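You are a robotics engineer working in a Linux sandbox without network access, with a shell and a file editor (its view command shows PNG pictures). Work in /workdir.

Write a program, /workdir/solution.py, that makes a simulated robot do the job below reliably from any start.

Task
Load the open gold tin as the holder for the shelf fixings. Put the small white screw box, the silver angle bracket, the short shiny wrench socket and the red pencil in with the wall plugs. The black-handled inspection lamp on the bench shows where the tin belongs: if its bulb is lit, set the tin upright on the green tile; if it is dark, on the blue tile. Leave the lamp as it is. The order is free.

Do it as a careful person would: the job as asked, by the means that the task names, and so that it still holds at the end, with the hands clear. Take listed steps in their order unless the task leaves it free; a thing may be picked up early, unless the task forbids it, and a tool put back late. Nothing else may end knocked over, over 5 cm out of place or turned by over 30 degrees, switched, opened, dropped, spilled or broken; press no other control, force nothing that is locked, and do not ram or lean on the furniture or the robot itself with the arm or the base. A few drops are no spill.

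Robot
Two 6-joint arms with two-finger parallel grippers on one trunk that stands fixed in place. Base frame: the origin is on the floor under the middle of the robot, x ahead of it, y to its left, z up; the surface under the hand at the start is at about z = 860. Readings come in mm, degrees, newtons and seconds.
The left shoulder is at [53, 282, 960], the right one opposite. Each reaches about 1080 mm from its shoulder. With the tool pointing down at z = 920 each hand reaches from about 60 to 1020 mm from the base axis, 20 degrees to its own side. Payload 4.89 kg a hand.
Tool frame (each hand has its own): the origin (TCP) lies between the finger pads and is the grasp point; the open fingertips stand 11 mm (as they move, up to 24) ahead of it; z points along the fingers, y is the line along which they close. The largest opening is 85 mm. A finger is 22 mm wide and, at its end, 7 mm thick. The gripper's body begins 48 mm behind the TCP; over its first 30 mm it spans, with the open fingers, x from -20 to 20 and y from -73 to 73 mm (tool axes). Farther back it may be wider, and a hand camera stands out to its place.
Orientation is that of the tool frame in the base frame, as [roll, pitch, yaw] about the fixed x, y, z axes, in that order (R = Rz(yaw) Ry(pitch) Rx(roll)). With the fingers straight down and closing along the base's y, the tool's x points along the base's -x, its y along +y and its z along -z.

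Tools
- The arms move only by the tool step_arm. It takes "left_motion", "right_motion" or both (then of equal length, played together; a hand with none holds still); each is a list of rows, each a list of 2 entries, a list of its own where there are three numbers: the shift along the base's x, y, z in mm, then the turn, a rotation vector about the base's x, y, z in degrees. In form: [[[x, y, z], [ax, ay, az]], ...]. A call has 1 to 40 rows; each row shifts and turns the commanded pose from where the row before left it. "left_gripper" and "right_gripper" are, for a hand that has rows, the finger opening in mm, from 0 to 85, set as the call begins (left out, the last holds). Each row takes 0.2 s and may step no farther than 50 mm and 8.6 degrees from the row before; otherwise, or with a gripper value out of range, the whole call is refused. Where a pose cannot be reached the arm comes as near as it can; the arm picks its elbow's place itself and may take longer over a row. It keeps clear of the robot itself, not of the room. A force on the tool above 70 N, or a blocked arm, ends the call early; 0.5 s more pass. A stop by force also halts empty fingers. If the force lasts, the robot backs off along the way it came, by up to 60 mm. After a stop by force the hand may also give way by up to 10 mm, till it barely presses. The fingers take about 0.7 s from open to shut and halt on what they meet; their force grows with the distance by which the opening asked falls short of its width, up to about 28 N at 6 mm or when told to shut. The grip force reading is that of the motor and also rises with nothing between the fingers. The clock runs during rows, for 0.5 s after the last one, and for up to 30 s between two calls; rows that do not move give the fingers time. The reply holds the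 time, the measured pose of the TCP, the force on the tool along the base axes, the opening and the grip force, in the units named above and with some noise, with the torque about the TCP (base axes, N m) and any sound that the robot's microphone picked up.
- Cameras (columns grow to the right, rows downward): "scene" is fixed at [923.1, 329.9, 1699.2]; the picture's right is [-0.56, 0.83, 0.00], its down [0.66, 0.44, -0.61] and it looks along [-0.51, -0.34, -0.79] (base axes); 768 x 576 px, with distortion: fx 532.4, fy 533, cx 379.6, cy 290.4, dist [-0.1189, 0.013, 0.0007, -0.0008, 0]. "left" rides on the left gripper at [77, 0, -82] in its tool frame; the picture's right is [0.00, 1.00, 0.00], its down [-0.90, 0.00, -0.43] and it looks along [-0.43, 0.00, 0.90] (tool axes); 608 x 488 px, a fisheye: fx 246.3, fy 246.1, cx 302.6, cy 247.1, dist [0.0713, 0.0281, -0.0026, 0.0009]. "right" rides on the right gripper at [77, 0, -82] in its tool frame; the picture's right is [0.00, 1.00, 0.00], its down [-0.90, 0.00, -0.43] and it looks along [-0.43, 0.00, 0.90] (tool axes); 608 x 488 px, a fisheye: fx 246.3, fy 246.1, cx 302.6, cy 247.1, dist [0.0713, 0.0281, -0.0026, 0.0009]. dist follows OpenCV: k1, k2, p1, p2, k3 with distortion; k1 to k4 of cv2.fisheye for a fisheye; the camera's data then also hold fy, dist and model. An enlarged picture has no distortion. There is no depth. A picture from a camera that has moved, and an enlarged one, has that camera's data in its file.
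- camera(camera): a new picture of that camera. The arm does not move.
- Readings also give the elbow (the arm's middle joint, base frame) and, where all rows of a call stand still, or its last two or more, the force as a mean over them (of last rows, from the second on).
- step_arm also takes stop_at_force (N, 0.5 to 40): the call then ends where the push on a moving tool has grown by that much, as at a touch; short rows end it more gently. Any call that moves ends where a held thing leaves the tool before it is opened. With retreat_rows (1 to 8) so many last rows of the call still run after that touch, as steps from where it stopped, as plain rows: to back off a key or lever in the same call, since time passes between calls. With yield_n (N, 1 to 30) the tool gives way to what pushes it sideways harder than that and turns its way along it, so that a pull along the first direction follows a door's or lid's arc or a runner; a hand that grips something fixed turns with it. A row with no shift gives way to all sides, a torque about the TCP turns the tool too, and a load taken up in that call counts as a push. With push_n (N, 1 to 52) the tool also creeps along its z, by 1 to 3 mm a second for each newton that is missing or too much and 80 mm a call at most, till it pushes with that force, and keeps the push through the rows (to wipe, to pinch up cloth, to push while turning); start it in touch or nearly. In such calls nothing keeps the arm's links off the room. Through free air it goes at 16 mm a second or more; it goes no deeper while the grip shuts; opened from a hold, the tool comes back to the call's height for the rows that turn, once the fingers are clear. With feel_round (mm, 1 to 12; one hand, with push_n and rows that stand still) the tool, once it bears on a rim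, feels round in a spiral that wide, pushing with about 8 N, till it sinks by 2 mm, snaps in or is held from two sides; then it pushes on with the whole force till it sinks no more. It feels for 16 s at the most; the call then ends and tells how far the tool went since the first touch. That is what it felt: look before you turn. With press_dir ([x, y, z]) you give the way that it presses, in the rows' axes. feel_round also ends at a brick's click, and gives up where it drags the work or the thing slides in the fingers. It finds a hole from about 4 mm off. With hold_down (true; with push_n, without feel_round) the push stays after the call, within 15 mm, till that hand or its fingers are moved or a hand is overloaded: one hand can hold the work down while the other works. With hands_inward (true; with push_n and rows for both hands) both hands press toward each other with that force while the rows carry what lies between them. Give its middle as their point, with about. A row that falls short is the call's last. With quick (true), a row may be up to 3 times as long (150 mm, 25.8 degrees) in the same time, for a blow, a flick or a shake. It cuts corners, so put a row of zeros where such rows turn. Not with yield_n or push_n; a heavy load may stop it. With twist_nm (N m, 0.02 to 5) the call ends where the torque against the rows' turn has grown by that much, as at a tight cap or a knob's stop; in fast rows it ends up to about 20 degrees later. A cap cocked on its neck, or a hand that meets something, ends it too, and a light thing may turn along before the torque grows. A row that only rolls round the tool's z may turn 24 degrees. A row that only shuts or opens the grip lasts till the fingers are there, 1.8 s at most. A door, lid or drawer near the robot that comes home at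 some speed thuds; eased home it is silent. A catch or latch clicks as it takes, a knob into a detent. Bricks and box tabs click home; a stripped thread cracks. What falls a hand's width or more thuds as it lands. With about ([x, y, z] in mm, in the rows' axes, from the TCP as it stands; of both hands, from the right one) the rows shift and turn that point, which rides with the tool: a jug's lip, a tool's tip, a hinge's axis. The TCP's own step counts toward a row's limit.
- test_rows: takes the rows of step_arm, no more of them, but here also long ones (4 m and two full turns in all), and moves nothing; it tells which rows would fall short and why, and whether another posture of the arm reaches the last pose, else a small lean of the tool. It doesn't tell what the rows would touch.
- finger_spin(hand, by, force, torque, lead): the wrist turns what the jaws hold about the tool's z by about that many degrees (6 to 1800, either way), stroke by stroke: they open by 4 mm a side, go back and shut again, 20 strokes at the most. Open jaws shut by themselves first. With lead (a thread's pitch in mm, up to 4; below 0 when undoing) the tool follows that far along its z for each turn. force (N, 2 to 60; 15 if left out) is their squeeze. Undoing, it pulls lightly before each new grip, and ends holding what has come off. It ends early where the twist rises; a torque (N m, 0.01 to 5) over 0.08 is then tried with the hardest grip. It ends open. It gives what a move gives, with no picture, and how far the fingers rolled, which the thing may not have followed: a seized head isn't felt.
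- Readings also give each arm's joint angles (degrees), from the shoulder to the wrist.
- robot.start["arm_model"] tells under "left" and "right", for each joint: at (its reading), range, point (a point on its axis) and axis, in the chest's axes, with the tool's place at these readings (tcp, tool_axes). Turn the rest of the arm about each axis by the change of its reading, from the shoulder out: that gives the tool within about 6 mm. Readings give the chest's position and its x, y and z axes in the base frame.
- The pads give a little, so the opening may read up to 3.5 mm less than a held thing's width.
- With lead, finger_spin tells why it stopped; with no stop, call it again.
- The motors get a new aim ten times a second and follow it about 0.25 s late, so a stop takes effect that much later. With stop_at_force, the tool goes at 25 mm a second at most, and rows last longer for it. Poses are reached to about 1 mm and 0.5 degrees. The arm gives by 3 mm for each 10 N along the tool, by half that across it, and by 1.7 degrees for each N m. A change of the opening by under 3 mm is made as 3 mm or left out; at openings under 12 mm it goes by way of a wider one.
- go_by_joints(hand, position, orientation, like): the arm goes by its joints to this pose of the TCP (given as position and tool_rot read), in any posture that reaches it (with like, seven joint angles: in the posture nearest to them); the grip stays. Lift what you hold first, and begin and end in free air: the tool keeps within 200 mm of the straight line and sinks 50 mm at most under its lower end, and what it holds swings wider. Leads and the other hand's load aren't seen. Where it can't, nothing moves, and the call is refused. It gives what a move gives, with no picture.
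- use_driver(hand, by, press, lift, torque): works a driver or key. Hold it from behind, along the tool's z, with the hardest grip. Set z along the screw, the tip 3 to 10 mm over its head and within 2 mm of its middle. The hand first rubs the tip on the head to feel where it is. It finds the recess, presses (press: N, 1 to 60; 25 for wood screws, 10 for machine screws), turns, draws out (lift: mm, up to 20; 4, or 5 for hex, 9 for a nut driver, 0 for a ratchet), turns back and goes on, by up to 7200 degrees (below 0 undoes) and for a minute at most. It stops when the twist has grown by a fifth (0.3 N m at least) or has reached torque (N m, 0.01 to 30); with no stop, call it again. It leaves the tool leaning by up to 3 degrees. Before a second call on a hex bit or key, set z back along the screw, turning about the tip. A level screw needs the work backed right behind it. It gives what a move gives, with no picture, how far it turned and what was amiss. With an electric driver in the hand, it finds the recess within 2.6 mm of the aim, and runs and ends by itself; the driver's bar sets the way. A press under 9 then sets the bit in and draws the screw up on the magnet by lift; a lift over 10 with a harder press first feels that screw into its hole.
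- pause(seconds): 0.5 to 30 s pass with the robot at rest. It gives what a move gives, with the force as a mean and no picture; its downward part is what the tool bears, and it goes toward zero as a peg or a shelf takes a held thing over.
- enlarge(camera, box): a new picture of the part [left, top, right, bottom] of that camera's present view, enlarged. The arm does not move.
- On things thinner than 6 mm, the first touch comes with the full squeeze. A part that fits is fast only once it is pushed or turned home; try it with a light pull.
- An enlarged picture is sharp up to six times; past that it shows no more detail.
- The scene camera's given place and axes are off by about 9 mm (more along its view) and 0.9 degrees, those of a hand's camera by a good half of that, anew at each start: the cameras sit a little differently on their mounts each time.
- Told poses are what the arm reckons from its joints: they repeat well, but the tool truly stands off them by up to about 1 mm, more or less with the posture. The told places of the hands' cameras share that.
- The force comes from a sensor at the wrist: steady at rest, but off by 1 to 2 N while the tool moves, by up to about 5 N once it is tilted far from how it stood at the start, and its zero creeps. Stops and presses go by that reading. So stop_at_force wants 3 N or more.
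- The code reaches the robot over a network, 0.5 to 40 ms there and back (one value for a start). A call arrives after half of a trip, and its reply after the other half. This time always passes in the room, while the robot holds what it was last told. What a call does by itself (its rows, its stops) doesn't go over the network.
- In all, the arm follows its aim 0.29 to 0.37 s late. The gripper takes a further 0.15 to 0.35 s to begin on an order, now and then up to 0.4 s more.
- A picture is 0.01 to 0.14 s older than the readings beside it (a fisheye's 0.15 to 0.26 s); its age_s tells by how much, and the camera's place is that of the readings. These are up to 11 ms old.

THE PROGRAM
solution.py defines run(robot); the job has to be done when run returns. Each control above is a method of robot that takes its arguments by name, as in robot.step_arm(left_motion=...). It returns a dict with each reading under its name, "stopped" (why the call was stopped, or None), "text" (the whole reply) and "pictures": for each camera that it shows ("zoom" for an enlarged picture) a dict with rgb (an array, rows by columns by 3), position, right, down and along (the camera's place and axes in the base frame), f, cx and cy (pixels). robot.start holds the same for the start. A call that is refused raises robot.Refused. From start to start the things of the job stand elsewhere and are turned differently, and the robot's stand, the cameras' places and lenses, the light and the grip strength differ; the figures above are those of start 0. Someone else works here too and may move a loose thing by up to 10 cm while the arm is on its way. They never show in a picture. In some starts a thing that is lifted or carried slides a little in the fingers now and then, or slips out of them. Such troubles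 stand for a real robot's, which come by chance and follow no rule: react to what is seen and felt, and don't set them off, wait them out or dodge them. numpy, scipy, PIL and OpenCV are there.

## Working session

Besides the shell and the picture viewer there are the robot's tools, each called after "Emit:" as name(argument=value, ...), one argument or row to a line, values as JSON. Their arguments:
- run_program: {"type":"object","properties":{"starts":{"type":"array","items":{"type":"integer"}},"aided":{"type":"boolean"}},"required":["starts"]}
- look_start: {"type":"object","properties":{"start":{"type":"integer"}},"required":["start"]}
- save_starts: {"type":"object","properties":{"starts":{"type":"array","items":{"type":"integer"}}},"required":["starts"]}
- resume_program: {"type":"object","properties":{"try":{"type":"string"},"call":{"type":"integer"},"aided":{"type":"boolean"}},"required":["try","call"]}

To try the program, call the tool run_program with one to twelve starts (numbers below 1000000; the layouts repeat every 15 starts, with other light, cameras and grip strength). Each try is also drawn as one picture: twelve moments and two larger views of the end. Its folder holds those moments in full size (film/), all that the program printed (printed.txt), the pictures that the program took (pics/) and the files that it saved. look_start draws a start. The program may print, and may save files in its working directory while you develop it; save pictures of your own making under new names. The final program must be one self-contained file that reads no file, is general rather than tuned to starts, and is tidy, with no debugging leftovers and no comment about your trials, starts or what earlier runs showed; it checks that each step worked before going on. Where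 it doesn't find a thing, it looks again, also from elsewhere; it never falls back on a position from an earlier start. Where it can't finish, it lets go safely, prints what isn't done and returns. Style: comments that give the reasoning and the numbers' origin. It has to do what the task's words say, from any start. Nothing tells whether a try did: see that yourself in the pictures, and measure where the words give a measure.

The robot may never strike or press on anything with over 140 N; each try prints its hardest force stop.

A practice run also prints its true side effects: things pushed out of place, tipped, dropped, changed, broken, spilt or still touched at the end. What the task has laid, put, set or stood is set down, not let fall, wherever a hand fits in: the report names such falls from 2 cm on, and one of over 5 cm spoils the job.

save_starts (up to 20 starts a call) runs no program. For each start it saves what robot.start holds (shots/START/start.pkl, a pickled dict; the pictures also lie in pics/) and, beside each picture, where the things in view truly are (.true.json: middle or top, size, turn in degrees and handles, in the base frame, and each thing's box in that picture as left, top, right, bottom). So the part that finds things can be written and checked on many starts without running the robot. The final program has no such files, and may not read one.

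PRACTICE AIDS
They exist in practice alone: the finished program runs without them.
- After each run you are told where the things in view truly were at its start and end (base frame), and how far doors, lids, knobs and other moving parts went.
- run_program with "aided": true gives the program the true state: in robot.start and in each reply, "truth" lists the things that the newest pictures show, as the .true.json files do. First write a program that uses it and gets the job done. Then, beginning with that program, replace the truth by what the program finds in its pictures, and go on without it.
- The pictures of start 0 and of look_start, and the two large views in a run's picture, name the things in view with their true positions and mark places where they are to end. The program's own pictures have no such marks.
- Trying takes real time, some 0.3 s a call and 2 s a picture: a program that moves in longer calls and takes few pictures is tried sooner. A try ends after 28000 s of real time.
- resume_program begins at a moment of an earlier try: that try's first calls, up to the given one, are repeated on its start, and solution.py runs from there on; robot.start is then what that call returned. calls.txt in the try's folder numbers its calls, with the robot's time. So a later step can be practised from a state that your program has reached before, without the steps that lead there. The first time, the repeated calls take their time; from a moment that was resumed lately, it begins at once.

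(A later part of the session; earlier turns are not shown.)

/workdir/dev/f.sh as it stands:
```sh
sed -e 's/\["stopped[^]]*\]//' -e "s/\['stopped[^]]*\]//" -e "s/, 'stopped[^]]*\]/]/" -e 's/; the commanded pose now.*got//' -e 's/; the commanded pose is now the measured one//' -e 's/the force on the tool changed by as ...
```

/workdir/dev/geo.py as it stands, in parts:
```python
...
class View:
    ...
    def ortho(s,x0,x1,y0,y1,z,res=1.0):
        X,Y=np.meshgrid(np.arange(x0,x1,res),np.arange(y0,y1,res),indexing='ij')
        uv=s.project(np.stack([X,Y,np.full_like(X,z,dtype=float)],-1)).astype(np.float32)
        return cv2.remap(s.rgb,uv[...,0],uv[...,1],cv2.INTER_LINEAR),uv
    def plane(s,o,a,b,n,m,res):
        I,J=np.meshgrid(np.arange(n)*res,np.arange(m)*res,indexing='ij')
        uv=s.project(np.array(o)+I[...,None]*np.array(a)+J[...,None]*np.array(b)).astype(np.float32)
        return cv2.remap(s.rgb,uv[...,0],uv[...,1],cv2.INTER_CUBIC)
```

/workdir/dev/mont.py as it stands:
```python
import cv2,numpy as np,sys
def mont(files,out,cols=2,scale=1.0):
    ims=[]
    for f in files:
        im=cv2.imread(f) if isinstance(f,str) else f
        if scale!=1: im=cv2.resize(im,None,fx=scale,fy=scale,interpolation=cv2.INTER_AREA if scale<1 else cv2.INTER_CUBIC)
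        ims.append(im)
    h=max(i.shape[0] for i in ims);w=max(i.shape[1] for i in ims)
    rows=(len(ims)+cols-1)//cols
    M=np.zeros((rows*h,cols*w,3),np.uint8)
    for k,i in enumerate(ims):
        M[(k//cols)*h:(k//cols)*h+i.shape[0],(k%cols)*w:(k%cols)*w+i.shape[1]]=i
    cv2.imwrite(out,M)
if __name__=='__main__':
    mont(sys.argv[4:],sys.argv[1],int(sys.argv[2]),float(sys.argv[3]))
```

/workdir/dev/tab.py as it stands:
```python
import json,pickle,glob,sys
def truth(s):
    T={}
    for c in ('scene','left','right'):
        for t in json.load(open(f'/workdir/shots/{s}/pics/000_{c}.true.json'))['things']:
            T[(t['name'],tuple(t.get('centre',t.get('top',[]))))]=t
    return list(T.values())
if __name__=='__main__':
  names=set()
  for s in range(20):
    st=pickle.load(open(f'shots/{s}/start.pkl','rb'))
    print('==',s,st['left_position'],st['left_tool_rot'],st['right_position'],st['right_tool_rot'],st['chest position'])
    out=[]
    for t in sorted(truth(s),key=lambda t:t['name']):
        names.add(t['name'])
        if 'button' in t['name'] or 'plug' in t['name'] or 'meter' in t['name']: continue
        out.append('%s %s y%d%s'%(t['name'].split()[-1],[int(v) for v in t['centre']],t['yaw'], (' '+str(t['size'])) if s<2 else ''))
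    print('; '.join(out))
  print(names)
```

```bash
cd /workdir; c(){ sed -E 's/\[[-0-9.]+, [-0-9.]+, [-0-9.]+\] w / w /' | cut -c1-210; }; sh dev/f.sh runs/005_start4 | grep -m1 -B1 -A1 ' 885.5\]' | c; echo;  sh dev/f.sh runs/005_start7 | grep -m1 -B1 -A1 ' 885.5\]' | c; sh dev/f.sh runs/005_start7 | grep -v 'MOVED \(box\|bracket\|socket\)' | grep -m1 -A8 ' 945. \]' | c; echo; sh dev/f.sh runs/005_start2 | grep -m1 -A6 ' 885.5\]' | c; for s in 2 4 5 7 8 9; do echo $s;  sh dev/f.sh runs/005_start$s | grep 'MOVED \(tin\|green\|blue\)\|heard\|LOST' | c | cut -c1-120; done;  sh dev/f.sh runs/005_start5 | grep -m1 -B2 -A1 MOVED | c
cat > dev/show.py <<'E'
import sys,pickle,cv2,numpy as np
from mont import mont
ims=[]
for a in sys.argv[3:]:
    run,tag,k=a.split(':')
    L=[l for l in pickle.load(open(f'/workdir/runs/{run}/log.pkl','rb')) if l[0]==tag]
    ims.append(np.ascontiguousarray(L[int(k)][2]['rgb'][...,::-1]))
mont(ims,'/workdir/dev/m0.png',int(sys.argv[1]),float(sys.argv[2]))
E
cd dev; python3 show.py 3 0.75 005_start4:zoom_pencil:0 005_start7:zoom_pencil:0 005_start9:zoom_pencil:0 005_start2:held_pencil:0 005_start2:over_pencil:0 005_start2:over_box:0
```

```text
60.1 left [805.  267.  940.5] [804.8, 267.3, 940.5] [-0.2, -0.4, 0.1]  w 25.9 0.0 
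62.1 left [805.  267.  885.5] [804.9, 267.2, 918.1] [-0.6, -0.6, 1.1]  w 25.9 0.0 stopped in row 4 (left hand): TOUCH  
63.5 left grip0 [805.0, 267.2, 918.1] [0.2, -0.3, -0.4]  w 0.0 20.8 

64.7 left [755.  172.  940.5] [754.7, 172.1, 940.9] [0.2, -0.2, 0.4]  w 25.9 0.1 
66.7 left [755.  172.  885.5] [754.8, 172.2, 918.0] [0.1, 0.2, 1.0]  w 25.9 0.0 stopped in row 4 (left hand): TOUCH  
68.2 left grip0 [754.8, 172.3, 918.0] [0.2, 0.2, 0.3]  w 0.0 22.5 
166.2 right [308.5  25.8 945. ] [307.5, 25.5, 944.9] [0.0, 0.4, -4.1]  w 4.9 25.3 [329.0, 103.0, 912.0] -106.0 1
167.9 right [308.5  25.8 960. ] [309.0, 25.9, 959.5] [-1.1, 0.0, -3.4]  w 4.9 25.7 [330.0, 104.0, 900.0] -106.0 1
   MOVED green [454.0, -172.0, 863.0] [514.0, -329.0, 863.0] 179.0 -160.0 0
172.0 right [ 432.5 -252.2  960. ] [431.7, -251.9, 960.5] [-2.5, 2.5, -3.5]  w 4.9 25.7 [451.0, -173.0, 901.0] -106.0 2
173.3 right [ 432.5 -252.2  935. ] [432.5, -252.4, 957.3] [-1.6, 1.0, -2.8]  w 4.9 25.5 stopped in row 4 (right hand): TOUCH  [453.0, -174.0, 899.0] -106.0 0
174.6 right grip24 [432.6, -252.5, 957.3] [-0.4, 0.5, 0.0]  w 23.9 0.0 [453.0, -174.0, 899.0] -106.0 0
176.0 right [ 432.6 -252.5 1060. ] [432.4, -252.2, 1059.5] [-0.5, 0.4, -0.2]  w 23.9 0.1 
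177.7 right [ 565. -330. 1050.] [565.3, -330.4, 1050.0] [-0.4, 0.7, 0.0]  w 85.1 0.0 
179.4 right [ 501.1 -187.8 1060. ] [500.7, -187.7, 1059.8] [0.4, 0.3, 0.4]  w 85.1 0.0 

64.1 left [436.  244.  885.5] [435.9, 244.4, 885.7] [-0.1, -0.3, 0.4]  w 26.0 0.1 
65.6 left grip0 [435.9, 244.4, 885.7] [-0.1, -0.3, 0.6]  w 13.9 43.7 
67.3 left [436.  244.  985.5] [435.3, 244.1, 985.2] [0.0, -0.3, -0.9]  w 13.9 43.8 [435.0, 244.0, 963.0] 90.0 0
69.8 left [419.   15.  985.5] [419.3, 14.8, 985.0] [-0.1, -0.2, -0.6]  w 13.9 44.0 [420.0, 15.0, 963.0] 135.0 0
   MOVED bracket [418.0, 37.0, 890.0] [414.0, 35.0, 891.0] 39.0 -84.0 90
74.2 left [419.   15.  885.5] [419.7, 14.8, 899.8] [0.4, -1.3, 1.7]  w 13.9 44.0 stopped in row 10 (left hand): TOUCH  [420.0, 15.0, 878.0] 135.0 0
   MOVED bracket [414.0, 35.0, 891.0] [415.0, 36.0, 888.0] -84.0 44.0 76
2
   MOVED tin [419.0, 15.0, 899.0] [422.0, 13.0, 899.0] 180.0 178.0 0
4
LOST {'name': "carpenter's pencil", 'centre': [805.0, 267.0, 863.0], 'size': [150.0, 14.0, 7.0], 'yaw': 76.0, 'tilt': 0,
LOST {'name': "carpenter's pencil", 'centre': [805.0, 267.0, 863.0], 'size': [150.0, 14.0, 7.0], 'yaw': 76.0, 'tilt': 0,
LOST {'name': "carpenter's pencil", 'centre': [805.0, 267.0, 863.0], 'size': [150.0, 14.0, 7.0], 'yaw': 76.0, 'tilt': 0,
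   MOVED tin [470.0, 54.0, 899.0] [473.0, 55.0, 899.0] 37.0 36.0 0
5
   MOVED tin [321.0, -76.0, 899.0] [320.0, -73.0, 899.0] 93.0 94.0 0
   MOVED tin [321.0, -73.0, 899.0] [324.0, -74.0, 899.0] 94.0 93.0 0
7
LOST {'name': "carpenter's pencil", 'centre': [755.0, 172.0, 863.0], 'size': [150.0, 14.0, 7.0], 'yaw': 102.0, 'tilt': 0
LOST {'name': "carpenter's pencil", 'centre': [755.0, 172.0, 863.0], 'size': [150.0, 14.0, 7.0], 'yaw': 102.0, 'tilt': 0
LOST {'name': "carpenter's pencil", 'centre': [755.0, 172.0, 863.0], 'size': [150.0, 14.0, 7.0], 'yaw': 102.0, 'tilt': 0
LOST {'name': '20 mm wrench socket', 'centre': [310.0, 276.0, 872.0], 'size': [26.0, 26.0, 36.0], 'yaw': 108.0, 'tilt': 
   MOVED tin [326.0, 105.0, 899.0] [328.0, 109.0, 899.0] -103.0 -104.0 0
   MOVED tin [328.0, 109.0, 899.0] [330.0, 106.0, 899.0] -104.0 -105.0 0
   MOVED green [454.0, -172.0, 863.0] [514.0, -329.0, 863.0] 179.0 -160.0 0
8
   MOVED tin [528.0, -13.0, 899.0] [531.0, -10.0, 899.0] 67.0 66.0 0
9
   MOVED tin [421.0, 28.0, 899.0] [423.0, 32.0, 899.0] 81.0 80.0 0
33.5 right [ 316.1 -359.3 1010. ] [315.8, -358.5, 1009.7] [0.3, 0.2, -0.7]  w 85.2 0.1 
34.8 right [ 289.4 -372.9  941.5] [289.1, -373.6, 942.0] [0.2, -0.4, -0.4]  w 45.2 0.1 
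   MOVED catch [814.0, 380.0, 907.0] [620.0, 580.0, 996.0] 
37.9 right [ 289.4 -372.9  886.5] [289.5, -373.1, 887.2] [-0.1, 0.1, -0.7]  w 45.2 0.0 
```

View /workdir/dev/m0.png

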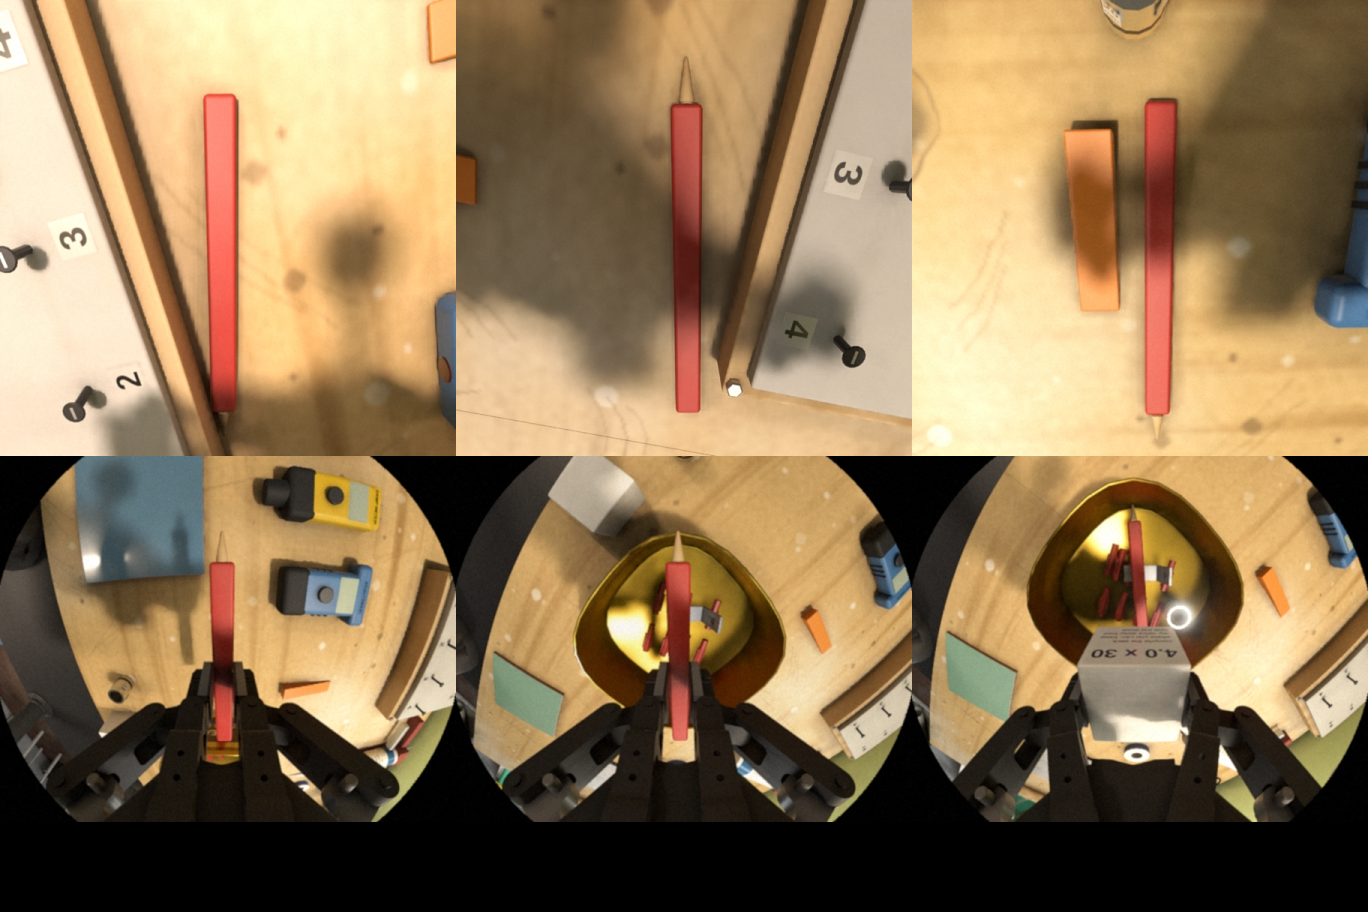

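```bash
cd /workdir/dev; cat > t3.py <<'E'
from geo import *
from mont import mont
L=pickle.load(open('../runs/003_start0/log.pkl','rb'))
P={tag:list(r['pictures'].values())[0] for tag,c,r,st in L}
ims=[]
for tag in ('sidez','frontz','front30z'):
    v=View(P[tag]); p=np.array([500,150,1100.])
    im=v.plane(p+[-80,0,100],[0,0,-1],[1,0,0],420,480,1/3)
    im=np.ascontiguousarray(np.clip(im*1.9,0,255).astype(np.uint8)[...,::-1])
    for k in range(0,480,30):
        for j in range(0,420,30): cv2.circle(im,(k,j),1,(0,0,255) if k==240 or j==300 else (0,255,255),-1)
    ims.append(im)
L=pickle.load(open('../runs/005_start7/log.pkl','rb'))
for tag,k in (('zoom_socket',1),('held_tin',0),('held_tin',1)):
    ims.append(cv2.resize([l for l in L if l[0]==tag][k][2]['rgb'][...,::-1],(480,420)))
mont(ims,'m0.png',3)
E
python3 t3.py; sh f.sh ../runs/005_start7 | grep -B4 "LOST {'name': '20" | cut -c1-250
```

```text
99.3 left [332. 295. 892.] [332.4, 295.4, 892.0] [0.3, -0.1, 0.2] [0.01, 0.04, 0.01] w 50.4 0.1 
101.4 left grip0 [332.4, 295.4, 892.0] [0.2, 0.0, 0.3] [-0.01, 0.03, 0.01] w 25.6 27.0 
103.1 left [332. 295. 992.] [332.2, 294.5, 992.0] [0.1, 0.1, -0.3] [0.0, 0.01, 0.0] w 0.0 22.2 stopped in row 6 (left hand): the held thing left the tool  [310.0, 276.0, 872.0] 108.0 90
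104.4 left [ 332.2  294.5 1050. ] [332.1, 294.5, 1050.2] [0.1, 0.0, -0.1] [0.01, 0.01, 0.0] w 85.1 0.1 
LOST {'name': '20 mm wrench socket', 'centre': [310.0, 276.0, 872.0], 'size': [26.0, 26.0, 36.0], 'yaw': 108.0, 'tilt': 90, 'foot_top_z': [855.0, 889.0]}
```

View /workdir/dev/m0.png

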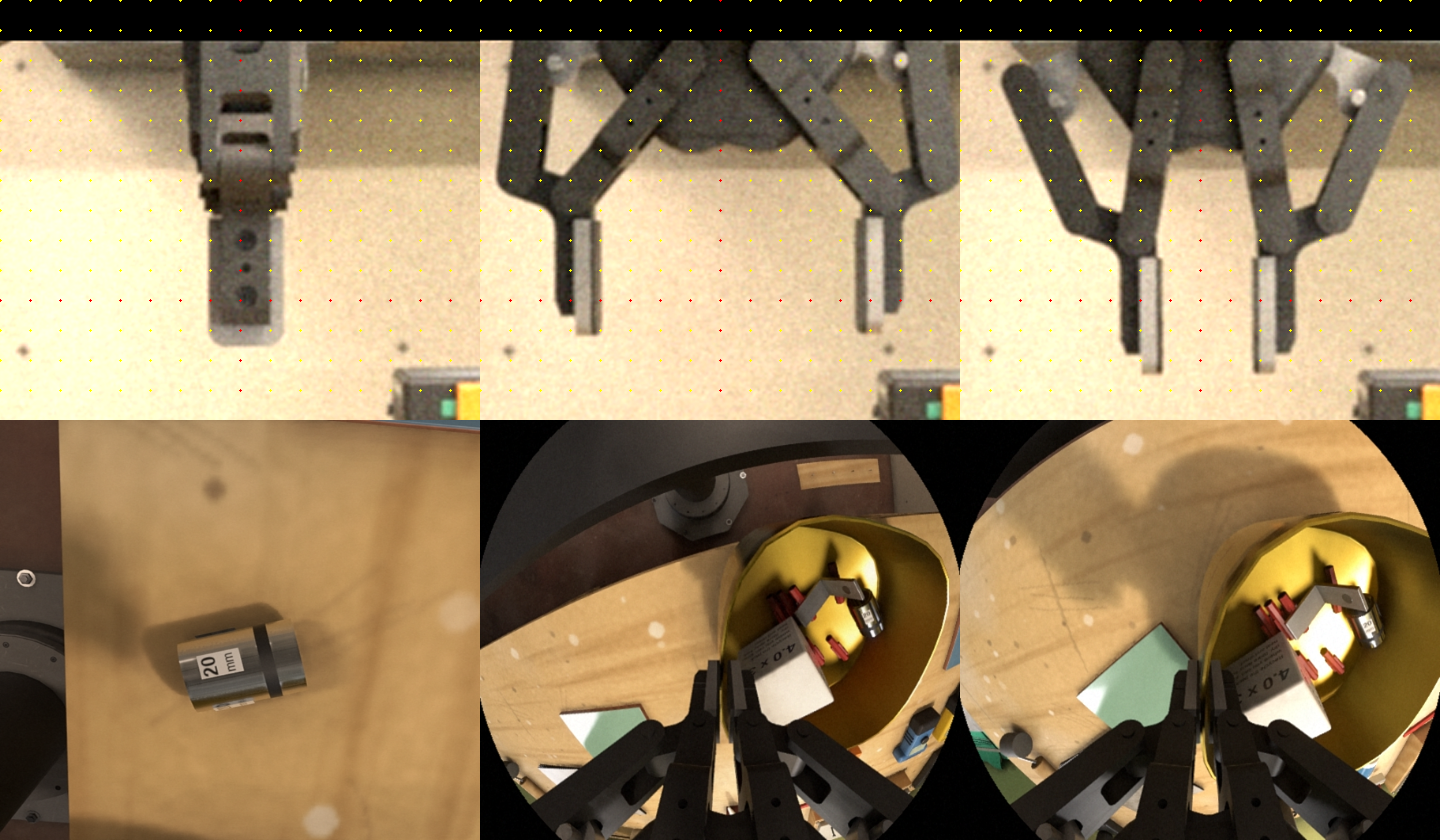

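```bash
cd /workdir/dev; cat > t4.py <<'E'
from geo import *
from mont import mont
import glob,os
from tab import truth
rows=[]
for d in sorted(glob.glob('../shots/*'),key=lambda d:int(os.path.basename(d))):
    s=os.path.basename(d); st=pickle.load(open(d+'/start.pkl','rb'))
    for c in ('left','right'):
        v=View(st['pictures'][c]); im,uv=v.ortho(330,700,-400,400,860,3)
        ok=(np.hypot(uv[...,0]-303,uv[...,1]-247)<280)&(uv[...,1]>3)&(uv[...,1]<280)
        f=im[ok].astype(float)+4; a=np.log(f[:,0]/f[:,1]); b=np.log(f[:,1]/f[:,2])
        g=v.rgb.astype(np.float32).mean(2); noise=np.median(np.abs(g-cv2.blur(g,(3,3)))[100:280,150:450])
        sharp=np.percentile(np.abs(cv2.Laplacian(cv2.GaussianBlur(g,(0,0),0.7),cv2.CV_32F)),99.5)
        rows.append((s,c,np.median(a),np.median(b),np.median(f[:,1]),(im[ok][:,0]>250).mean(),noise,sharp))
R=np.array([r[2:] for r in rows])
print(np.percentile(R,[0,10,50,90,100],axis=0).round(2))
sel=[rows[i] for i in (R[:,3].argmax(),R[:,2].argmin(),R[:,4].argmax(),R[:,5].argmin())]
ims=[]
for r in sel:
    print(r[:2])
    st=pickle.load(open(f'../shots/{r[0]}/start.pkl','rb')); rgb=st['pictures'][r[1]]['rgb'][:360]
    f=cv2.GaussianBlur(rgb.astype(np.float32),(0,0),0.7)+4
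    a=np.log(f[...,0]/f[...,1])-r[2]; b=np.log(f[...,1]/f[...,2])-r[3]
    ims+= [rgb[...,::-1]]+[cv2.applyColorMap(np.clip(128+x*k,0,255).astype(np.uint8),cv2.COLORMAP_TURBO) for x,k in ((a,250),(b,250))]
mont(ims,'m0.png',3,0.85)
E
python3 t4.py
```

```text
[[1.100e-01 3.400e-01 1.430e+02 0.000e+00 4.800e-01 2.223e+01]
 [1.600e-01 3.800e-01 1.599e+02 0.000e+00 5.900e-01 2.615e+01]
 [2.000e-01 4.000e-01 1.780e+02 5.000e-02 9.100e-01 3.745e+01]
 [2.300e-01 4.200e-01 1.982e+02 3.600e-01 1.330e+00 5.013e+01]
 [2.600e-01 4.500e-01 2.210e+02 5.000e-01 1.520e+00 6.352e+01]]
('7', 'left')
('222223', 'left')
('7007', 'right')
('5005', 'right')
```

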